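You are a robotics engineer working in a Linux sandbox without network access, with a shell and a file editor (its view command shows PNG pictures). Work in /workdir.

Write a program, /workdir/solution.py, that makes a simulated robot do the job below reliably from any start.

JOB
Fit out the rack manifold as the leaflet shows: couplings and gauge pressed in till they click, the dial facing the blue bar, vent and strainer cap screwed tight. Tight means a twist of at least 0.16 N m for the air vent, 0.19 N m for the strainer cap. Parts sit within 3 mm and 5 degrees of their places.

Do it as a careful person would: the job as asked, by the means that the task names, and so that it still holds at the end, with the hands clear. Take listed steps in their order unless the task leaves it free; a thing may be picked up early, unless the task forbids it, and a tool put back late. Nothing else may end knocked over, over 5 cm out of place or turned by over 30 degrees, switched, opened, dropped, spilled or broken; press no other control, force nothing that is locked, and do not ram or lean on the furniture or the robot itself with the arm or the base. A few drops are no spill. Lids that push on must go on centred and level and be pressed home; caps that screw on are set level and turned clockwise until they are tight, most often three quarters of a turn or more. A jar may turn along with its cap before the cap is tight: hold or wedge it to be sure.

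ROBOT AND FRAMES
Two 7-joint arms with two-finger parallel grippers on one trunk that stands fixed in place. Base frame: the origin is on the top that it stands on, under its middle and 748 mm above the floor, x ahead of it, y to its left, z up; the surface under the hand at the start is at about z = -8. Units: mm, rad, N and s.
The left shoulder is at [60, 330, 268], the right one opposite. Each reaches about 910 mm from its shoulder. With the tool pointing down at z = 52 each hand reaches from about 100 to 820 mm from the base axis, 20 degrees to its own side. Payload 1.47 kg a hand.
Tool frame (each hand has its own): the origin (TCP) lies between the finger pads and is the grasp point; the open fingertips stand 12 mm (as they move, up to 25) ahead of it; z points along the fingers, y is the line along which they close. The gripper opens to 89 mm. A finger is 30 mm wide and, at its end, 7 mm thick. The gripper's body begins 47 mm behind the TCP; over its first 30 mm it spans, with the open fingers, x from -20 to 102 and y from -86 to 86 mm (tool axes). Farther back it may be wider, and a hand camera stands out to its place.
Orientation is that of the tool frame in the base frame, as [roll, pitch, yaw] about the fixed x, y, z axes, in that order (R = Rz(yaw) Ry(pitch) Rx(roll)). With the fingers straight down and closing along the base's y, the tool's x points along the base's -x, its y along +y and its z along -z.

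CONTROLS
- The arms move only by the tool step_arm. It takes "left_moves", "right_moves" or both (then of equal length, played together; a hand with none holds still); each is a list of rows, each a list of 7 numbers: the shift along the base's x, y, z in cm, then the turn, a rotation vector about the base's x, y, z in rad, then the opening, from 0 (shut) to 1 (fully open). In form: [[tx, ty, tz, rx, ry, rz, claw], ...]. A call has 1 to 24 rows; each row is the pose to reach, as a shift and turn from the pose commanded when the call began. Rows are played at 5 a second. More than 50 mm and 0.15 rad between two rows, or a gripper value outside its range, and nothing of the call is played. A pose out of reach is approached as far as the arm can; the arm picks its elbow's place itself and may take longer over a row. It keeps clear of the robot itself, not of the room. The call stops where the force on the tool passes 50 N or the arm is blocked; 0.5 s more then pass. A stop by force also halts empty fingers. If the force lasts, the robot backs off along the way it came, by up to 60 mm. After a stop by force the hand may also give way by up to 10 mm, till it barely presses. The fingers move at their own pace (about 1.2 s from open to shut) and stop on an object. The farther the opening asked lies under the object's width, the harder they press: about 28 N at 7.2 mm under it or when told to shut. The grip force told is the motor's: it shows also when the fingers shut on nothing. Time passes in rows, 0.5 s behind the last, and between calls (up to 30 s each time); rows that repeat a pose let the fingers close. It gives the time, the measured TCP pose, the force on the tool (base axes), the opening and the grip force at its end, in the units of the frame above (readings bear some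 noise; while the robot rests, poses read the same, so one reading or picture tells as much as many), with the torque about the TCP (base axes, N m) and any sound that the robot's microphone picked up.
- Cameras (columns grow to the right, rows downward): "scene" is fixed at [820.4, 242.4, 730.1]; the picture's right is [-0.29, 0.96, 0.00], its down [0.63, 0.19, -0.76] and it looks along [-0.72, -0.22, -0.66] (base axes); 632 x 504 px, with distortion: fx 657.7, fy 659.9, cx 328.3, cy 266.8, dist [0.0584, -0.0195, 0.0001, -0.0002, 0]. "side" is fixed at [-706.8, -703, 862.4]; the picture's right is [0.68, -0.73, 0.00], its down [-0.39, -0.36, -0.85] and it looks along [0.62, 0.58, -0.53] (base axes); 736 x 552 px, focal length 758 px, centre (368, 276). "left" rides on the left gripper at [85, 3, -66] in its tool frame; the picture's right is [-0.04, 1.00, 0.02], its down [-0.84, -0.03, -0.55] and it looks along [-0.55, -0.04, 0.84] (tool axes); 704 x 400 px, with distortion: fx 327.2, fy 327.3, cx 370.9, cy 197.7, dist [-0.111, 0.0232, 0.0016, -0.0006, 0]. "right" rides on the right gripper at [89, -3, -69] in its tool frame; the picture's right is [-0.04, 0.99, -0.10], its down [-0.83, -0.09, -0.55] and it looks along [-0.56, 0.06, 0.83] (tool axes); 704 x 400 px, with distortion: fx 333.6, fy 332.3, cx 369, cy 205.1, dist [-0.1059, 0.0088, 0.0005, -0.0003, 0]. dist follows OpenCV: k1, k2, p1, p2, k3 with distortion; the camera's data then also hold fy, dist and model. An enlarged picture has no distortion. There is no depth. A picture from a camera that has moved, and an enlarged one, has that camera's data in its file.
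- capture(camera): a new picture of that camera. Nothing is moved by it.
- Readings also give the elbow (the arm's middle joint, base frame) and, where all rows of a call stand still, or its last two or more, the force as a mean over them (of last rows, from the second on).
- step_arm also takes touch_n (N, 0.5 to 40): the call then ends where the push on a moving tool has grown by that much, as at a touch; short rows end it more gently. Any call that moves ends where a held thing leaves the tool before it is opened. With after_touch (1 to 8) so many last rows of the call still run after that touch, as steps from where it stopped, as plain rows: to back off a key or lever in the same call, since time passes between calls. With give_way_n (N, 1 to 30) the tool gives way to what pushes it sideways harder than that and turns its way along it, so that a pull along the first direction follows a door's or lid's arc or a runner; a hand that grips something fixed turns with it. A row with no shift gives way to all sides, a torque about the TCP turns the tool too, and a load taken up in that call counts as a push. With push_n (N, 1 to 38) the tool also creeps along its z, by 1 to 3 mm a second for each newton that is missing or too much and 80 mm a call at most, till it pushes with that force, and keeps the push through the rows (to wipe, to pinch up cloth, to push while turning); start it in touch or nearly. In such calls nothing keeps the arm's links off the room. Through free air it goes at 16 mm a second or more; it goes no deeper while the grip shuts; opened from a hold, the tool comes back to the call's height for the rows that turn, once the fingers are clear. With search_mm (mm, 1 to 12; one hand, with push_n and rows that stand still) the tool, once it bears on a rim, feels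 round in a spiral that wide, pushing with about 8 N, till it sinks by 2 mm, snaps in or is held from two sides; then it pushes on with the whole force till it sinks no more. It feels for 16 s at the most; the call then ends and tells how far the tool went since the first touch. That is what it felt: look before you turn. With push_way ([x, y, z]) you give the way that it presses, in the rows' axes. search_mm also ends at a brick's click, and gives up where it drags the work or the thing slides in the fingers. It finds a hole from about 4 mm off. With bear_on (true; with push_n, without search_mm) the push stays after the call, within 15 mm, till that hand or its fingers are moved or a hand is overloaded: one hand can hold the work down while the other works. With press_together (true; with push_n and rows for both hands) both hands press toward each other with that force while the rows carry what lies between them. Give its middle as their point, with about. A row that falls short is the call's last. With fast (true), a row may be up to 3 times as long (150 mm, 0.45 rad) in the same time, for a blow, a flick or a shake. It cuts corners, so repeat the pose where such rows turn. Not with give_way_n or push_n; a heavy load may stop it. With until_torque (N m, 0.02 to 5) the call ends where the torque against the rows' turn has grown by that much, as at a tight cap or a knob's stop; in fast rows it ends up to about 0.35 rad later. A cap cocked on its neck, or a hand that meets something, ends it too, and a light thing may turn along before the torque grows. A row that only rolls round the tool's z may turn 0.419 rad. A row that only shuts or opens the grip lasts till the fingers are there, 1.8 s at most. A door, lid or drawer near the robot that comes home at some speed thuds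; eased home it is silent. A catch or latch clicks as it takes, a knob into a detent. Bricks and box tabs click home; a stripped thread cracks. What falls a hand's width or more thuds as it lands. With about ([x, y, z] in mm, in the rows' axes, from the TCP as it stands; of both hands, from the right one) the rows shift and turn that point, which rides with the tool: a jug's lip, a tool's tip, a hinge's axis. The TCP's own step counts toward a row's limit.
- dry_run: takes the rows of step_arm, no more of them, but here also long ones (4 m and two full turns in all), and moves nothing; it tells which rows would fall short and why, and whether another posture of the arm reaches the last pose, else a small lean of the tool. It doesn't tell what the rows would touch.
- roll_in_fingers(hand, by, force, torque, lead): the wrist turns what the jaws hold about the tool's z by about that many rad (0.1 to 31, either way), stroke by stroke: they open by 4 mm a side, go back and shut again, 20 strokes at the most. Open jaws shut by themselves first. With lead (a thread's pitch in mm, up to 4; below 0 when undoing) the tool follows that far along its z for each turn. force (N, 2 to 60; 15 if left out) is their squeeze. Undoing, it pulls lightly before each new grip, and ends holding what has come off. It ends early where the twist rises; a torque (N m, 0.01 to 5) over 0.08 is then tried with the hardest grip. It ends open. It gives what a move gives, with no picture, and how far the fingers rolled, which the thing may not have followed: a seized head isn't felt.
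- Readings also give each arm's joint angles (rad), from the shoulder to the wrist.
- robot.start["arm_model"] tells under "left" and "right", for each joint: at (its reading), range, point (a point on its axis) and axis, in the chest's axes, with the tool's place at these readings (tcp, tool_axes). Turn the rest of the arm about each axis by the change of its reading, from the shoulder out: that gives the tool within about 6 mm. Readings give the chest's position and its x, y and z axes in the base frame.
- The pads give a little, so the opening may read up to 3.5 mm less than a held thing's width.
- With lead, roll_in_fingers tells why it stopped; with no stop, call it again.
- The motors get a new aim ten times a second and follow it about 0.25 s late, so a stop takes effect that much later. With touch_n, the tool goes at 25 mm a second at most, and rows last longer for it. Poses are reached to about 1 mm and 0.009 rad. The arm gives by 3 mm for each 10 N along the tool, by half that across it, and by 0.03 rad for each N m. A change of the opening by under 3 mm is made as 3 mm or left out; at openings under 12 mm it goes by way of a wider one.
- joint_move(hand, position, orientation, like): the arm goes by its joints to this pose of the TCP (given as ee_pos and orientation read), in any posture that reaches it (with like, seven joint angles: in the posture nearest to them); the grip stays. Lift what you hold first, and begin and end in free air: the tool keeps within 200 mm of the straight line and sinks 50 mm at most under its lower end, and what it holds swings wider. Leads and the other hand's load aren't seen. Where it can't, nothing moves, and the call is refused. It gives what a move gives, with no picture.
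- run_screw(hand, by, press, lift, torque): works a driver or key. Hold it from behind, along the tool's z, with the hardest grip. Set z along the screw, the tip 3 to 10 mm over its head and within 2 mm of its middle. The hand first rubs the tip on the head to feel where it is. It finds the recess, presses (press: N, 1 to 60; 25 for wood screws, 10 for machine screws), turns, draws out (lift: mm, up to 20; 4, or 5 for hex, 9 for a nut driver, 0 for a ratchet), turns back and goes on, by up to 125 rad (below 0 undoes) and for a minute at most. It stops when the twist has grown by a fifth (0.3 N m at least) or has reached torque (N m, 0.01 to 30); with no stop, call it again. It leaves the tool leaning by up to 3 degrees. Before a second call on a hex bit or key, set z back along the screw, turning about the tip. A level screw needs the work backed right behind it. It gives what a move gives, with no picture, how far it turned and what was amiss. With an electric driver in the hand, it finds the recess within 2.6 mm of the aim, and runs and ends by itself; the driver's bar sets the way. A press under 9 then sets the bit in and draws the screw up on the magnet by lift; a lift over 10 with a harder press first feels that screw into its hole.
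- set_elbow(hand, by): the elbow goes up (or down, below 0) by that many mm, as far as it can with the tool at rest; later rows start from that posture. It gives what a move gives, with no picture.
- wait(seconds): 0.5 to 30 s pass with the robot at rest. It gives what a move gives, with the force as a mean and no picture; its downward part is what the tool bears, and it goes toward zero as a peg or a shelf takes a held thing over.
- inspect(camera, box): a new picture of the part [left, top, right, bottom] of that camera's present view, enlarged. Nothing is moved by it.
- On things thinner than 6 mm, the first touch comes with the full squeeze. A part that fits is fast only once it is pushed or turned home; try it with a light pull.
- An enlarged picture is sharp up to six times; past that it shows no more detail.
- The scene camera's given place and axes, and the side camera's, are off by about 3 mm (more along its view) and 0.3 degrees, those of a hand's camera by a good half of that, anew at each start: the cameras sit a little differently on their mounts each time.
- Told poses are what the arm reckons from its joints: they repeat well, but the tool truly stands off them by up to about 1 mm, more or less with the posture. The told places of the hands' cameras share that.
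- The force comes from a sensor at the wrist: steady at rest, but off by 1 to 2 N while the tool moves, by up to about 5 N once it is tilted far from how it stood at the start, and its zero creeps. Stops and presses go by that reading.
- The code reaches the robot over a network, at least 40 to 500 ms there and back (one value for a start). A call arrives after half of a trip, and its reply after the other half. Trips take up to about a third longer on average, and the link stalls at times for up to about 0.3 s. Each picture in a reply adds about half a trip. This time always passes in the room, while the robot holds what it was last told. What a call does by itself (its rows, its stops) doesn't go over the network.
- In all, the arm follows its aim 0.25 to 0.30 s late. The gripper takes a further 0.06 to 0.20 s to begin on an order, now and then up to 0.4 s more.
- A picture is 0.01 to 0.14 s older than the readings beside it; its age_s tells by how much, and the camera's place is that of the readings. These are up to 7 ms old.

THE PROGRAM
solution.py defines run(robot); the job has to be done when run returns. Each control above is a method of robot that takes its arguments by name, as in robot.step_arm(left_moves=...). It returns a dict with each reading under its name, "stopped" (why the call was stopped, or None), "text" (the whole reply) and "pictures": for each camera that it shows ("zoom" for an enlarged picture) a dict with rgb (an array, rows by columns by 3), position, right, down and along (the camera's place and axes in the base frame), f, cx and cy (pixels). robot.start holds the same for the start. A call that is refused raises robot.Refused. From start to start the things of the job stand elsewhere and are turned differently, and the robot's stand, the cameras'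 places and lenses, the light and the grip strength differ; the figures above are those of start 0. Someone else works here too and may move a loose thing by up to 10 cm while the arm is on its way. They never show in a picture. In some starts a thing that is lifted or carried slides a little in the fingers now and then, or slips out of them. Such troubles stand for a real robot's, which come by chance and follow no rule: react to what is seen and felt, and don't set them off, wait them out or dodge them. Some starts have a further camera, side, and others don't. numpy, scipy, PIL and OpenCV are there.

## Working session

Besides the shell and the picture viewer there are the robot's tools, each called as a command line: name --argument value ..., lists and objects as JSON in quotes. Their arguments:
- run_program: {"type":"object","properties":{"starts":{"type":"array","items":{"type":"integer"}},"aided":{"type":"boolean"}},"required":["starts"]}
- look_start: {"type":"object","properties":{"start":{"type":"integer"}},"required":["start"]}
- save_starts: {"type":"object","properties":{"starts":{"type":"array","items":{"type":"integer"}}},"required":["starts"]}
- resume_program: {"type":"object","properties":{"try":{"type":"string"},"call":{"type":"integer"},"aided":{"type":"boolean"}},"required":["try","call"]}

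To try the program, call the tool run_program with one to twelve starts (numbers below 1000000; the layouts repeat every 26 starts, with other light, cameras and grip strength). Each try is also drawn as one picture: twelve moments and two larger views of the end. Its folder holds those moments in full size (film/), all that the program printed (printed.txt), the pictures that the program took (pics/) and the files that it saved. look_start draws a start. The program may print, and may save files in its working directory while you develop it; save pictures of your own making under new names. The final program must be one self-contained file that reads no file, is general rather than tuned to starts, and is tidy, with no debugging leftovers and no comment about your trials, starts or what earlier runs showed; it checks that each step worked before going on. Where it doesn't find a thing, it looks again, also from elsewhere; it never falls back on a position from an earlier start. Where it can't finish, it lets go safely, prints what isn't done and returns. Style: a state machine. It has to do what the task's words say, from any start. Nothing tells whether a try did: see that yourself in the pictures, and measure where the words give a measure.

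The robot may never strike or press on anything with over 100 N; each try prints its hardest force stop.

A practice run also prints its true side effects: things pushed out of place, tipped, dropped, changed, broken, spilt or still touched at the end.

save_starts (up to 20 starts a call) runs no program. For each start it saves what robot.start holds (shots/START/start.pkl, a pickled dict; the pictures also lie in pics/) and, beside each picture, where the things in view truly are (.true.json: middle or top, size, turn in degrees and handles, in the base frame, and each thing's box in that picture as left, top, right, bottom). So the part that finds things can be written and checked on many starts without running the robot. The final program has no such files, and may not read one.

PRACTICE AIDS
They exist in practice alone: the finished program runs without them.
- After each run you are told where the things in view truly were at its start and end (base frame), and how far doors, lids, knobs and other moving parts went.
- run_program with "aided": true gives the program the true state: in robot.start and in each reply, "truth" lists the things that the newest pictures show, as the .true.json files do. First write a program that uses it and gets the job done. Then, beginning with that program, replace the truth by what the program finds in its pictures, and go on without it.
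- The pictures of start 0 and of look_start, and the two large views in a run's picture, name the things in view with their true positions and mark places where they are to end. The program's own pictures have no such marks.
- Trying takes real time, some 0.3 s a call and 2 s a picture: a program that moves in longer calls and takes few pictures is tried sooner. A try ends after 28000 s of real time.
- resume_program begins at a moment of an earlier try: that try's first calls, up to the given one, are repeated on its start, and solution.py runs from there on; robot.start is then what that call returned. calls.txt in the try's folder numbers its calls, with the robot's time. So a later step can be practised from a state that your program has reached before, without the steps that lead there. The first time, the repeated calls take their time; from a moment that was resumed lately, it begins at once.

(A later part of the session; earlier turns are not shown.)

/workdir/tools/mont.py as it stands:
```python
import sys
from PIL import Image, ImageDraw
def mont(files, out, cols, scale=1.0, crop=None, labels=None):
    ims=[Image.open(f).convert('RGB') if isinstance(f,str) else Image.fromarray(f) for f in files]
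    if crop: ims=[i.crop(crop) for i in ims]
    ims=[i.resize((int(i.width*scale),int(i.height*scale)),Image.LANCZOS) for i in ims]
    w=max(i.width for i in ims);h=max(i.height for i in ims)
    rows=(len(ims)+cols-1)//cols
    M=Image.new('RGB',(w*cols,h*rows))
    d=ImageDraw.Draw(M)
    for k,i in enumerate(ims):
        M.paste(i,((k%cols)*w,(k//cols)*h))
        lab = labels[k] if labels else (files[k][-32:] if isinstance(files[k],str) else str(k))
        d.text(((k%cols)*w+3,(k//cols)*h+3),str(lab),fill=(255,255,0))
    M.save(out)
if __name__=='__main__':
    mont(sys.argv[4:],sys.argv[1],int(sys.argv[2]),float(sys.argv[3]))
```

View /workdir/view/m1.png

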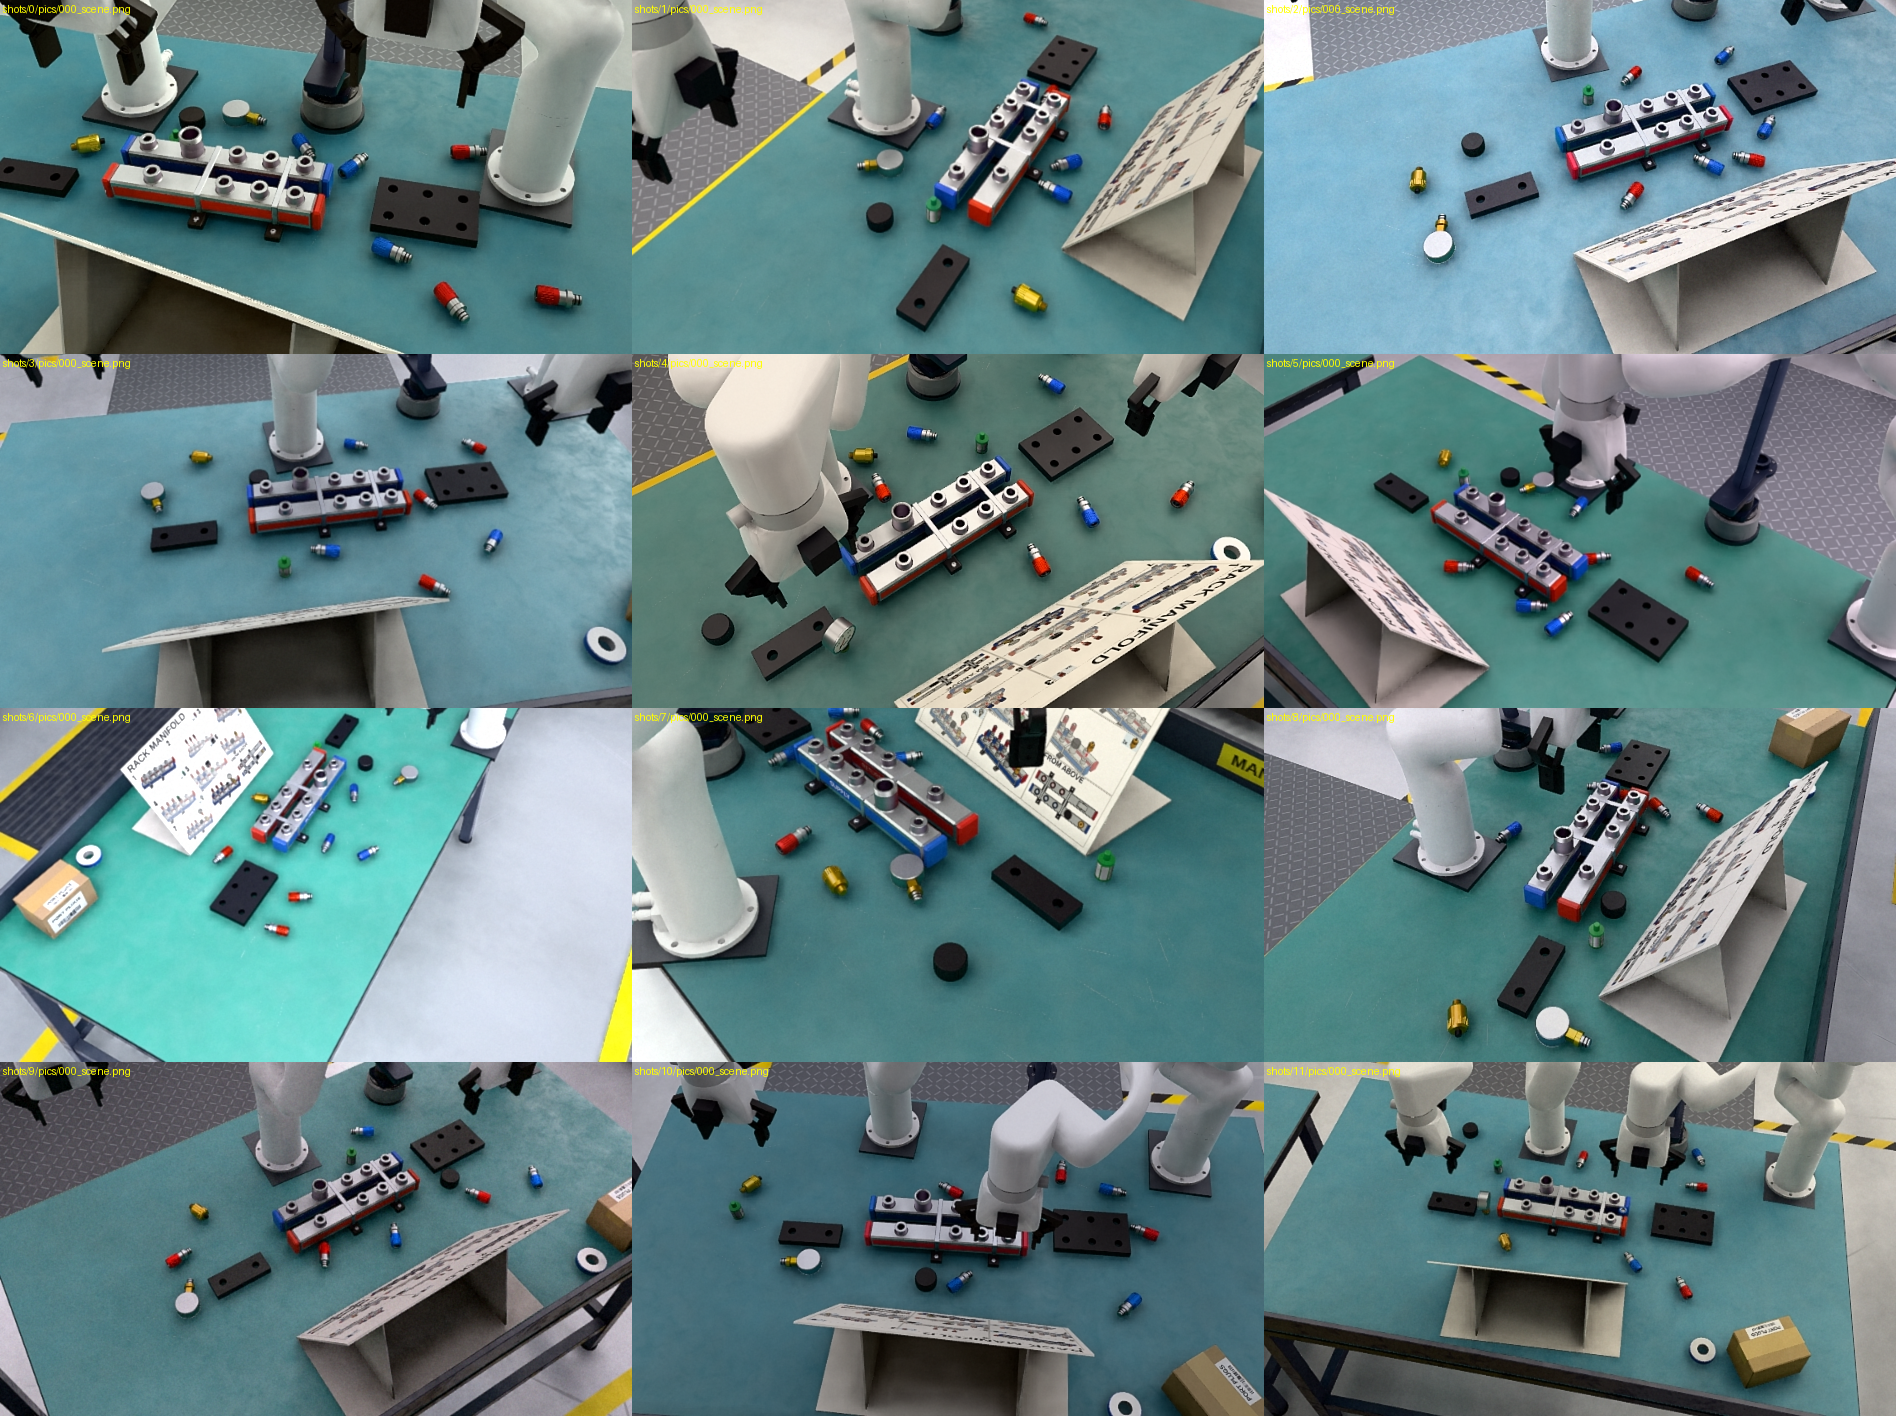

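View /workdir/view/m2.png

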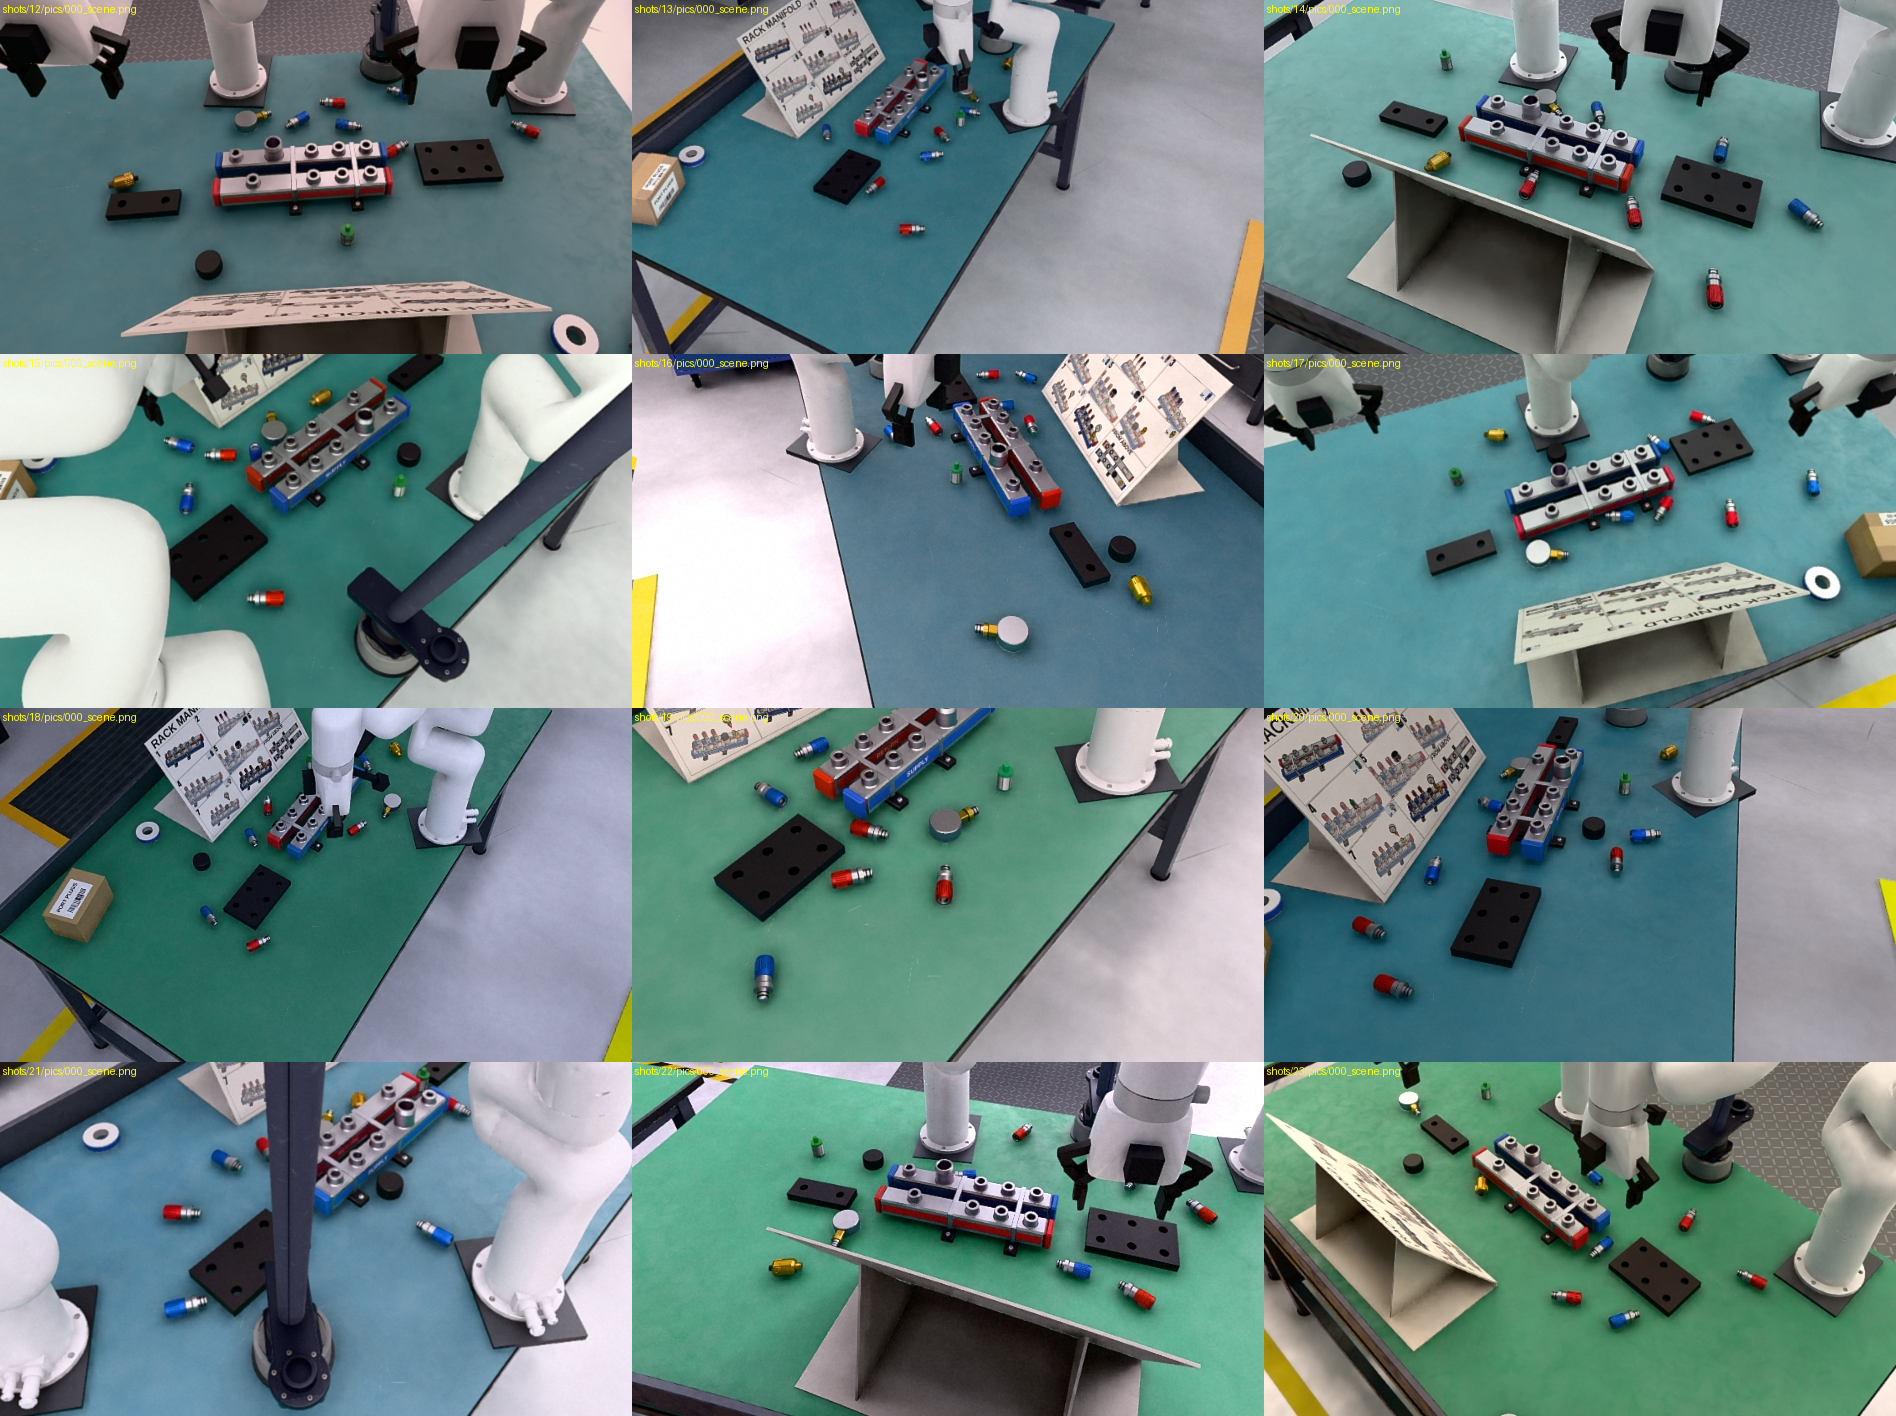

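```bash
cd /workdir && cat > tools/truth.py <<'E'
import json,glob
def things(i):
    out={}
    for f in glob.glob(f'/workdir/shots/{i}/pics/*.true.json'):
        for t in json.load(open(f))['things']:
            t=dict(t);t.pop('box',None)
            out[(t['name'],tuple(t.get('centre',t.get('top',[]))))]=t
    return sorted(out.values(),key=lambda t:t['name'])
E
python3 -c "
import sys; sys.path.insert(0,'tools')
from truth import *
ab={'air vent':'V','blue port coupling':'b','red port coupling':'r','manifold leaflet':'L','mesh strainer':'S','push-in gauge':'G','strainer cap':'C','thread tape roll':'T'}
for i in range(26):
    print(i,' '.join('%s(%d,%d)'%(ab.get(t['name'],t['name']),*t['centre'][:2]) for t in things(i) if t['name'] not in('thread tape roll',)), [t['yaw'] for t in things(i) if 'leaf' in t['name']])
for n in ab:
    print(n, sorted({(tuple(int(x) for x in t['size']),t['tilt'],t['foot_top_z'][1]-t['foot_top_z'][0]) for i in range(26) for t in things(i) if t['name']==n}))
print([things(i)[0]['foot_top_z'][0] for i in range(26)])
"
```

```text
0 V(200,-343) b(120,71) b(263,164) b(106,-14) L(481,-8) S(165,-204) G(62,-134) r(318,253) r(269,379) r(39,236) C(97,-213) [-95.0]
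1 V(432,-569) b(149,-299) b(397,-302) b(400,-367) L(564,-286) S(248,-501) G(119,-449) r(425,-152) r(314,-147) r(199,97) C(178,-546) [-99.0]
2 V(312,-681) b(180,-13) b(379,-28) b(425,-174) L(594,-234) S(214,-336) G(429,-657) r(182,-232) r(435,-100) r(449,-332) C(262,-576) [-85.0]
3 V(57,-547) b(430,-33) b(366,-345) b(106,-199) S(388,-427) parts carton(637,188) G(153,-649) r(302,-112) r(489,-177) r(179,59) C(156,-434) []
4 V(63,-226) b(171,164) b(416,-10) b(97,-111) L(575,-264) S(191,-48) parts carton(663,277) G(323,-465) r(422,-141) r(503,142) r(137,-245) C(174,-588) [-101.0]
5 V(239,-605) b(416,-174) b(411,-112) b(170,-270) L(616,-351) S(261,-516) G(171,-386) r(167,27) r(436,-344) r(252,-155) C(190,-447) [-96.0]
6 V(552,-109) b(606,111) b(585,214) b(429,101) L(582,-261) S(334,-57) G(315,198) r(750,-104) r(869,115) r(770,123) C(316,82) [178.0]
7 V(220,-288) b(121,-13) b(213,109) b(319,-29) L(529,-38) S(584,-295) G(320,-292) r(146,180) r(265,48) r(157,-203) C(365,-426) [-56.0]
8 V(274,-602) b(228,-23) b(186,119) b(128,-240) L(557,-286) S(393,-387) G(419,-550) r(306,-24) r(463,3) r(371,-33) C(389,-309) [-97.0]
9 V(133,-570) b(102,-131) b(410,142) b(391,-223) L(581,-284) S(163,-198) G(315,-667) r(390,-2) r(219,-650) r(364,-382) C(324,-31) [-86.0]
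10 V(277,-602) b(436,-111) b(434,218) b(164,185) L(610,-110) S(351,-606) G(444,-439) r(219,-166) r(259,249) r(130,71) C(444,-179) [-87.0]
11 V(419,-349) b(290,-80) b(44,88) b(404,-36) L(572,-234) S(198,-432) G(338,-423) r(142,91) r(122,-220) r(447,92) C(83,-547) [-85.0]
12 V(349,-496) b(92,31) b(186,-189) b(194,-80) L(637,-101) S(452,-82) G(182,-279) r(129,-115) r(253,15) r(191,278) C(509,-307) [-85.0]
13 V(17,120) b(205,286) b(585,240) b(360,411) L(559,20) S(244,314) G(178,213) r(308,349) r(525,466) r(484,621) [-140.0]
14 V(397,-401) b(319,237) b(184,-156) b(209,89) L(565,-203) S(126,-523) G(186,-259) r(400,-36) r(498,108) r(395,-222) C(463,-524) [-96.0]
15 V(429,-283) b(538,-4) b(397,-79) b(426,61) L(616,-285) S(169,-222) parts carton(636,317) G(443,-163) r(182,91) r(195,244) r(460,-43) C(208,-297) [-89.0]
16 V(751,-428) b(351,114) b(166,-253) b(343,-35) L(612,-20) S(355,-315) G(572,-604) r(257,78) r(435,-79) r(229,-180) C(705,-353) [-50.0]
17 V(72,-469) b(360,-281) b(425,135) b(220,-128) L(590,-336) S(155,-577) parts carton(607,182) G(388,-446) r(377,-190) r(192,-1) r(431,-61) C(167,-354) [-97.0]
18 V(134,60) b(226,99) b(669,536) b(558,320) L(593,83) S(381,84) G(187,259) r(557,618) r(510,216) r(282,317) C(686,377) [-130.0]
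19 V(54,96) b(624,621) b(612,300) b(544,209) L(615,58) S(247,339) G(340,405) r(377,517) r(468,403) r(502,483) C(76,-63) [-147.0]
20 V(39,202) b(619,259) b(262,389) b(454,148) L(614,54) S(202,251) G(353,69) r(350,416) r(756,446) r(750,326) C(330,321) [-138.0]
21 V(463,-178) b(350,71) b(85,139) b(158,-236) L(640,-60) S(501,-308) G(412,-105) r(428,-355) r(250,145) r(364,1) C(258,-190) [-53.0]
22 V(460,-535) b(154,67) b(194,-276) b(387,-56) L(580,-201) S(162,-595) parts carton(673,212) G(367,-469) r(28,-161) r(216,179) r(421,41) C(173,-470) [-101.0]
23 V(397,-287) b(335,0) b(415,137) b(208,-149) L(623,-285) S(200,-514) parts carton(647,322) G(350,-604) r(185,244) r(458,32) r(157,73) C(460,-441) [-89.0]
24 V(523,-279) b(218,-28) b(159,-106) b(26,124) L(557,7) S(368,-75) G(186,-213) r(322,-331) r(180,168) r(78,-108) C(280,60) [-54.0]
25 V(416,-347) b(197,-56) b(264,-401) b(119,-23) L(568,-198) S(416,-531) G(185,-266) r(415,278) r(164,-130) r(423,156) C(124,91) [-86.0]
air vent [((27, 27, 51), 90, 26.0), ((27, 27, 51), 90, 27.0), ((27, 27, 51), 90, 38.0), ((27, 27, 52), 90, 27.0), ((27, 27, 52), 90, 28.0), ((28, 28, 53), 90, 28.0), ((28, 28, 54), 90, 28.0), ((28, 28, 54), 90, 29.0), ((29, 29, 55), 90, 29.0)]
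blue port coupling [((22, 22, 55), 90, 22.0), ((22, 22, 55), 90, 23.0), ((23, 23, 55), 90, 23.0), ((23, 23, 56), 0, 55.0), ((23, 23, 56), 90, 22.0), ((23, 23, 56), 90, 23.0), ((23, 23, 57), 90, 23.0), ((23, 23, 57), 90, 24.0), ((23, 23, 58), 90, 23.0), ((23, 23, 58), 90, 24.0), ((24, 24, 58), 0, 58.0), ((24, 24, 58), 90, 23.0), ((24, 24, 58), 90, 24.0), ((24, 24, 59), 90, 24.0)]
red port coupling [((22, 22, 55), 90, 22.0), ((22, 22, 55), 90, 23.0), ((22, 22, 55), 90, 28.0), ((23, 23, 55), 90, 23.0), ((23, 23, 56), 90, 22.0), ((23, 23, 56), 90, 23.0), ((23, 23, 56), 90, 28.0), ((23, 23, 57), 90, 23.0), ((23, 23, 57), 90, 24.0), ((23, 23, 58), 90, 23.0), ((23, 23, 58), 90, 24.0), ((24, 24, 58), 90, 23.0), ((24, 24, 58), 90, 24.0), ((24, 24, 58), 90, 29.0), ((24, 24, 58), 90, 33.0), ((24, 24, 59), 90, 24.0)]
manifold leaflet [((389, 179, 246), 0, 245.0), ((391, 179, 247), 0, 247.0), ((392, 180, 248), 0, 247.0), ((397, 182, 251), 0, 250.0), ((399, 183, 252), 0, 252.0), ((403, 185, 255), 0, 254.0), ((407, 186, 257), 0, 257.0), ((407, 187, 257), 0, 258.0), ((408, 187, 258), 0, 258.0), ((409, 187, 258), 0, 258.0), ((412, 189, 260), 0, 260.0), ((413, 189, 261), 0, 261.0), ((414, 190, 261), 0, 261.0), ((426, 195, 269), 0, 269.0), ((429, 197, 271), 0, 271.0), ((431, 198, 272), 0, 272.0), ((434, 199, 274), 0, 275.0), ((441, 202, 278), 0, 278.0), ((443, 203, 280), 0, 280.0), ((449, 206, 283), 0, 284.0), ((449, 206, 284), 0, 284.0), ((450, 206, 284), 0, 284.0)]
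mesh strainer [((23, 23, 48), 0, 48.0), ((23, 23, 48), 0, 49.0), ((23, 23, 49), 0, 49.0), ((24, 24, 49), 0, 49.0), ((24, 24, 49), 0, 50.0), ((24, 24, 50), 0, 49.0), ((24, 24, 50), 0, 50.0), ((24, 24, 51), 0, 51.0), ((25, 25, 51), 0, 51.0), ((25, 25, 51), 0, 52.0), ((25, 25, 52), 0, 52.0)]
push-in gauge [((45, 21, 78), 90, 21.0), ((45, 21, 78), 90, 22.0), ((45, 22, 79), 90, 22.0), ((46, 22, 79), 0, 79.0), ((46, 22, 79), 90, 22.0), ((46, 22, 80), 0, 80.0), ((46, 22, 80), 90, 21.0), ((46, 22, 80), 90, 22.0), ((47, 22, 81), 90, 22.0), ((47, 22, 82), 90, 22.0), ((47, 22, 82), 90, 23.0), ((47, 23, 82), 90, 22.0), ((47, 23, 83), 90, 22.0), ((48, 23, 83), 90, 23.0), ((48, 23, 84), 90, 23.0)]
strainer cap [((42, 42, 24), 0, 24.0), ((42, 42, 24), 0, 25.0), ((43, 43, 24), 0, 24.0), ((43, 43, 24), 0, 25.0), ((43, 43, 25), 0, 24.0), ((43, 43, 25), 0, 25.0), ((44, 44, 25), 0, 25.0), ((44, 44, 25), 0, 26.0), ((45, 45, 25), 0, 25.0), ((45, 45, 26), 0, 25.0), ((45, 45, 26), 0, 26.0)]
thread tape roll [((50, 50, 16), 0, 16.0), ((52, 52, 16), 0, 16.0), ((53, 53, 15), 0, 15.0), ((53, 53, 16), 0, 16.0), ((54, 54, 15), 0, 15.0), ((54, 54, 15), 0, 16.0), ((54, 54, 16), 180, 16.0), ((54, 54, 17), 0, 18.0), ((55, 55, 16), 180, 16.0), ((57, 57, 16), 0, 16.0), ((58, 58, 17), 0, 17.0)]
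[-8.0, -9.0, -1.0, -6.0, -10.0, -9.0, -7.0, -5.0, -9.0, -3.0, -7.0, 0.0, -13.0, -4.0, -5.0, -2.0, -2.0, -10.0, -5.0, -2.0, -1.0, -7.0, -3.0, -6.0, -7.0, -5.0]
```

```bash
cd /workdir && cat > solution.py <<'E'
import numpy as np
def run(robot):
    print([m for m in dir(robot) if not m.startswith('_')])
    print(robot.start.get('truth'))
    r=robot.inspect(camera='left',box=[0,90,420,360]); print(r['text'], {k:(v if k!='rgb' else v.shape) for k,v in r['pictures']['zoom'].items()}, r.keys())
    robot.inspect(camera='left',box=[260,95,420,330])
    robot.inspect(camera='right',box=[280,88,450,240])
    robot.inspect(camera='right',box=[415,88,565,230])
    robot.inspect(camera='side',box=[400,125,600,300])
    robot.inspect(camera='scene',box=[60,240,280,400])
    robot.inspect(camera='scene',box=[410,420,500,490])
    robot.inspect(camera='side',box=[410,370,530,450])
    r=robot.capture(camera='left'); print(r['text'], r.keys())
    r=robot.step_arm(left_moves=[[0,0,1,0,0,0,1]]); print(r['text'], r.keys(), r['pictures'].keys())
    r=robot.dry_run(left_moves=[[0,0,1,0,0,0,1],[90,0,1,0,0,0,1]]); print(r)
E
```

```text
(no output)
```

run_program --starts '[0]' --aided true

```text
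start 0: the program ran to its end; ended at 3 s after 11 calls; force stops 0; side effects: none; picture: runs/003_start0/film.png
truly, at the start (base frame, mm): mesh strainer middle [165.0, -204.0, 16.0], turned 114.0 degrees; blue port coupling middle [120.0, 71.0, 3.0], turned 153.0 degrees; blue port coupling middle [263.0, 164.0, 3.0], turned 79.0 degrees; blue port coupling middle [106.0, -14.0, 3.0], turned 46.0 degrees; red port coupling middle [318.0, 253.0, 3.0], turned 46.0 degrees; red port coupling middle [269.0, 379.0, 3.0], turned 96.0 degrees; red port coupling middle [39.0, 236.0, 3.0], turned 109.0 degrees; strainer cap middle [97.0, -213.0, 4.0], turned -113.0 degrees; air vent middle [200.0, -343.0, 5.0], turned -55.0 degrees; push-in gauge middle [62.0, -134.0, 2.0], turned -7.0 degrees; manifold leaflet middle [481.0, -8.0, 128.0], turned -95.0 degrees; thread tape roll middle [577.0, 299.0, -1.0], turned -106.0 degrees
truly, at the end (base frame, mm): mesh strainer middle [165.0, -204.0, 16.0], turned 114.0 degrees; blue port coupling middle [120.0, 71.0, 3.0], turned 153.0 degrees; blue port coupling middle [263.0, 164.0, 3.0], turned 79.0 degrees; blue port coupling middle [106.0, -14.0, 3.0], turned 46.0 degrees; red port coupling middle [318.0, 253.0, 3.0], turned 46.0 degrees; red port coupling middle [269.0, 379.0, 3.0], turned 96.0 degrees; red port coupling middle [39.0, 236.0, 3.0], turned 109.0 degrees; strainer cap middle [97.0, -213.0, 4.0], turned -113.0 degrees; air vent middle [200.0, -343.0, 5.0], turned -55.0 degrees; push-in gauge middle [62.0, -134.0, 2.0], turned -7.0 degrees; manifold leaflet middle [481.0, -8.0, 128.0], turned -95.0 degrees
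w a turn about the tool's z of: [1.745, -6.283]
chest position: [0.1, 0.3, 268.2]
chest axes: [[1.0, 0.0, 0.0], [0.0, 1.0, 0.0], [0.0, 0.0, 1.0]] dict_keys(['stopped', 'text', 'time', 'left_ee_pos', 'left_orientation', 'left_force', 'left_ft_torque', 'left_width', 'left_gripper_force', 'left_joint angles', 'left_elbow', 'right_ee_pos', 'right_orientation', 'right_force', 'right_ft_torque', 'right_width', 'right_gripper_force', 'right_joint angles', 'right_elbow', "left joints allow a turn about the tool's z of", 'chest position', 'chest axes', 'truth', 'pictures']) dict_keys([])
{'stopped': None, 'text': 'left hand would fall short: row 2 (row 2: the arm is stretched; short by 597.0 mm and 0.0 rad; no clear posture reaches the last pose from here)', 'left hand would fall short': 'row 2 (row 2: the arm is stretched; short by 597.0 mm and 0.0 rad; no clear posture reaches the last pose from here)', 'truth': [{'name': 'mesh strainer', 'centre': [165.0, -204.0, 16.0], 'size': [23.0, 23.0, 48.0], 'yaw': 114.0, 'tilt': 0, 'foot_top_z': [-8.0, 40.0]}, {'name': 'blue port coupling', 'centre': [120.0, 71.0, 3.0], 'size': [22.0, 22.0, 55.0], 'yaw': 153.0, 'tilt': 90, 'foot_top_z': [-8.0, 14.0]}, {'name': 'blue port coupling', 'centre': [263.0, 164.0, 3.0], 'size': [22.0, 22.0, 55.0], 'yaw': 79.0, 'tilt': 90, 'foot_top_z': [-8.0, 14.0]}, {'name': 'blue port coupling', 'centre': [106.0, -14.0, 3.0], 'size': [22.0, 22.0, 55.0], 'yaw': 46.0, 'tilt': 90, 'foot_top_z': [-8.0, 14.0]}, {'name': 'red port coupling', 'centre': [318.0, 253.0, 3.0], 'size': [22.0, 22.0, 55.0], 'yaw': 46.0, 'tilt': 90, 'foot_top_z': [-8.0, 14.0]}, {'name': 'red port coupling', 'centre': [269.0, 379.0, 3.0], 'size': [22.0, 22.0, 55.0], 'yaw': 96.0, 'tilt': 90, 'foot_top_z': [-8.0, 14.0]}, {'name': 'red port coupling',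 'centre': [39.0, 236.0, 3.0], 'size': [22.0, 22.0, 55.0], 'yaw': 109.0, 'tilt': 90, 'foot_top_z': [-8.0, 14.0]}, {'name': 'strainer cap', 'centre': [97.0, -213.0, 4.0], 'size': [42.0, 42.0, 24.0], 'yaw': -113.0, 'tilt': 0, 'foot_top_z': [-8.0, 16.0]}, {'name': 'air vent', 'centre': [200.0, -343.0, 5.0], 'size': [27.0, 27.0, 51.0], 'yaw': -55.0, 'tilt': 90, 'foot_top_z': [-8.0, 18.0]}, {'name': 'push-in gauge', 'centre': [62.0, -134.0, 2.0], 'size': [45.0, 21.0, 78.0], 'yaw': -7.0, 'tilt': 90, 'foot_top_z': [-8.0, 13.0]}, {'name': 'manifold leaflet', 'centre': [481.0, -8.0, 128.0], 'size': [431.0, 198.0, 272.0], 'yaw': -95.0, 'tilt': 0, 'foot_top_z': [-8.0, 264.0]}], 'pictures': {}}
```

```bash
cd /workdir && ls -R runs/003_start0 | head -70; cut -c1-700 runs/003_start0/printed.txt; cat runs/003_start0/calls.txt
```

```text
runs/003_start0:
calls.txt
film
film.png
pics
printed.txt
solution.py

runs/003_start0/film:
00_0s.png
01_0s.png
02_0s.png
03_0s.png
04_0s.png
05_0s.png
06_3s.png
07_3s.png
08_3s.png
09_3s.png
10_3s.png
11_3s.png

runs/003_start0/pics:
000_left.json
000_left.png
000_right.json
000_right.png
000_scene.json
000_scene.png
000_side.json
000_side.png
001_zoom.json
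001_zoom.png
002_zoom.json
002_zoom.png
003_zoom.json
003_zoom.png
004_zoom.json
004_zoom.png
005_zoom.json
005_zoom.png
006_zoom.json
006_zoom.png
007_zoom.json
007_zoom.png
008_zoom.json
008_zoom.png
009_left.json
009_left.png
['Refused', 'start']
[{'name': 'mesh strainer', 'centre': [165.0, -204.0, 16.0], 'size': [23.0, 23.0, 48.0], 'yaw': 114.0, 'tilt': 0, 'foot_top_z': [-8.0, 40.0]}, {'name': 'blue port coupling', 'centre': [120.0, 71.0, 3.0], 'size': [22.0, 22.0, 55.0], 'yaw': 153.0, 'tilt': 90, 'foot_top_z': [-8.0, 14.0]}, {'name': 'blue port coupling', 'centre': [263.0, 164.0, 3.0], 'size': [22.0, 22.0, 55.0], 'yaw': 79.0, 'tilt': 90, 'foot_top_z': [-8.0, 14.0]}, {'name': 'blue port coupling', 'centre': [106.0, -14.0, 3.0], 'size': [22.0, 22.0, 55.0], 'yaw': 46.0, 'tilt': 90, 'foot_top_z': [-8.0, 14.0]}, {'name': 'red port coupling', 'centre': [318.0, 253.0, 3.0], 'size': [22.0, 22.0, 55.0], 'yaw': 46.0, 'tilt': 90, 'foot_top_z'
1.29 times; it has an f, cx and cy of its own {'position': array([265.4, 178.5, 431.9]), 'right': array([ 0.0458,  0.9987, -0.0205]), 'down': array([ 0.8335, -0.0269,  0.552 ]), 'along': array([ 0.5507, -0.0423, -0.8337]), 'f': 421.0, 'cx': 553.3, 'cy': 159.5, 'age_s': 0.052, 'rgb': (397, 704, 3)} dict_keys(['stopped', 'text', '1.29 times; it has an f, cx and cy of its own', 'truth', 'pictures'])
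taken dict_keys(['stopped', 'text', 'taken', 'truth', 'pictures'])
time: 3.2
left_ee_pos: [350.2, 175.8, 376.4]
left_orientation: [-3.142, 0.002, -3.141]
left_force: [-0.3, -0.1, 0.3]
left_ft_torque: [0.02, -0.03, 0.0]
left_width: 88.7
left_gripper_force: 0.1
left_joint angles: [0.895, -0.518, -0.288, 2.075, -0.141, 1.566, -2.498]
left_elbow: [8.1, 419.0, 546.9]
right_ee_pos: [359.9, -154.2, 322.0]
right_orientation: [-3.141, 0.0, 3.141]
right_force: [0.0, -0.1, -0.1]
right_ft_torque: [0.02, -0.01, 0.0]
right_width: 88.7
right_gripper_force: 0.0
right_joint angles: [1.023, -0.49, -0.384, 2.197, -0.18, 1.407, -2.433]
right_elbow: [26.9, -420.9, 548.9]
left joints allow a turn about the tool's z of: [1.745, -6.283]
chest position: [0.1, 0.3, 268.2]
chest axes: [[1.0, 0.0, 0.0], [0.0, 1.0, 0.0], [0.0, 0.0, 1.0]] dict_keys(['stopped', 'text', 'time', 'left_ee_pos', 'left_orientation', 'left_force', 'left_ft_torque', 'left_width', 'left_gripper_force', 'left_joint angles', 'left_elbow', 'right_ee_pos', 'right_orientation', 'right_force', 'right_ft_torque', 'right_width', 'right_gripper_force', 'right_joint angles', 'right_elbow', "left joints allow a turn about the tool's z of", 'chest position', 'chest axes', 'truth', 'pictures']) dict_keys([])
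{'stopped': None, 'text': 'left hand would fall short: row 2 (row 2: the arm is stretched; short by 597.0 mm and 0.0 rad; no clear posture reaches the last pose from here)', 'left hand would fall short': 'row 2 (row 2: the arm is stretched; short by 597.0 mm and 0.0 rad; no clear posture reaches the last pose from here)', 'truth': [{'name': 'mesh strainer', 'centre': [165.0, -204.0, 16.0], 'size': [23.0, 23.0, 48.0], 'yaw': 114.0, 'tilt': 0, 'foot_top_z': [-8.0, 40.0]}, {'name': 'blue port coupling', 'centre': [120.0, 71.0, 3.0], 'size': [22.0, 22.0, 55.0], 'yaw': 153.0, 'tilt': 90, 'foot_top_z': [-8.0, 14.0]}, {'name': 'blue port coupling', 'centre': [263.0, 164.0, 3.0], 'size': [22.0, 22.0
1 0.1 s inspect
2 0.4 s inspect
3 0.7 s inspect
4 0.9 s inspect
5 1.2 s inspect
6 1.4 s inspect
7 1.7 s inspect
8 2.0 s inspect
9 2.2 s capture
10 3.2 s step_arm
11 3.4 s dry_run
```

View /workdir/runs/003_start0/film.png

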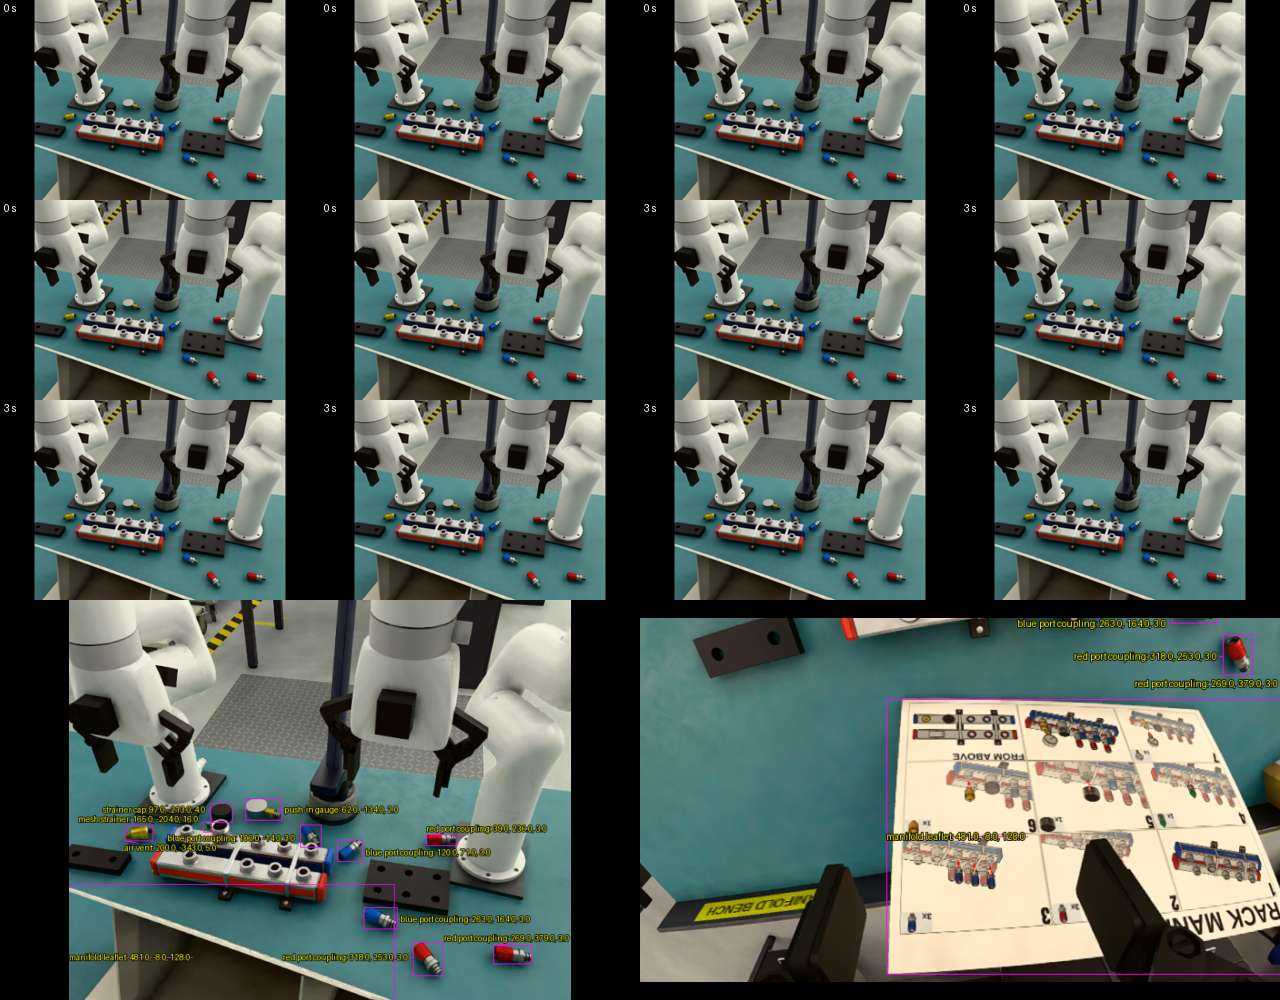

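```bash
cd /workdir && python3 -c "
import sys; sys.path.insert(0,'tools')
from mont import mont
from PIL import Image
import numpy as np
p='runs/003_start0/pics/'
ims=[np.array(Image.open(p+f'00{i}_zoom.png').convert('RGB').rotate(180 if i<5 else 0)) for i in range(1,9)]
print([i.shape for i in ims])
mont(ims,'view/m1.png',2,1.2)
"; cat runs/003_start0/pics/00[1-8]_zoom.json
```

```text
[(397, 704, 3), (397, 704, 3), (397, 704, 3), (397, 704, 3), (552, 736, 3), (504, 632, 3), (504, 632, 3), (552, 736, 3)]
{"position": [265.4, 178.5, 431.9], "right": [0.0458, 0.9987, -0.0205], "down": [0.8335, -0.0269, 0.552], "along": [0.5507, -0.0423, -0.8337], "f": 421.0, "cx": 553.3, "cy": 159.5, "age_s": 0.052}{"position": [265.4, 178.5, 431.9], "right": [0.0458, 0.9988, -0.0203], "down": [0.8335, -0.027, 0.5519], "along": [0.5506, -0.0422, -0.8337], "f": 537.7, "cx": 404.5, "cy": 173.1, "age_s": 0.044}{"position": [271.2, -157.9, 390.4], "right": [0.0385, 0.9946, 0.0961], "down": [0.8273, -0.0856, 0.5553], "along": [0.5605, 0.0582, -0.8261], "f": 851.1, "cx": 362.4, "cy": 306.6, "age_s": 0.044}{"position": [271.2, -157.9, 390.4], "right": [0.0385, 0.9946, 0.0961], "down": [0.8273, -0.0857, 0.5553], "along": [0.5605, 0.0581, -0.8262], "f": 881.1, "cx": 17.3, "cy": 328.2, "age_s": 0.037}{"position": [-706.8, -703.0, 862.4], "right": [0.6802, -0.733, 0.0], "down": [-0.388, -0.3601, -0.8484], "along": [0.6219, 0.5771, -0.5294], "f": 2391.9, "cx": -48.4, "cy": 476.3, "age_s": 0.112}{"position": [820.4, 242.4, 730.1], "right": [-0.2877, 0.9577, 0.0], "down": [0.6275, 0.1885, -0.7555], "along": [-0.7235, -0.2174, -0.6552], "f": 1909.2, "cx": 771.6, "cy": 98.7, "age_s": 0.087}{"position": [820.4, 242.4, 730.1], "right": [-0.2877, 0.9577, 0.0], "down": [0.6275, 0.1885, -0.7555], "along": [-0.7235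, -0.2174, -0.6552], "f": 4646.8, "cx": -573.4, "cy": -1063.9, "age_s": 0.089}{"position": [-706.8, -703.0, 862.4], "right": [0.6802, -0.733, 0.0], "down": [-0.388, -0.3601, -0.8484], "along": [0.6219, 0.5771, -0.5294], "f": 4650.9, "cx": -257.6, "cy": -545.9, "age_s": 0.099}
```

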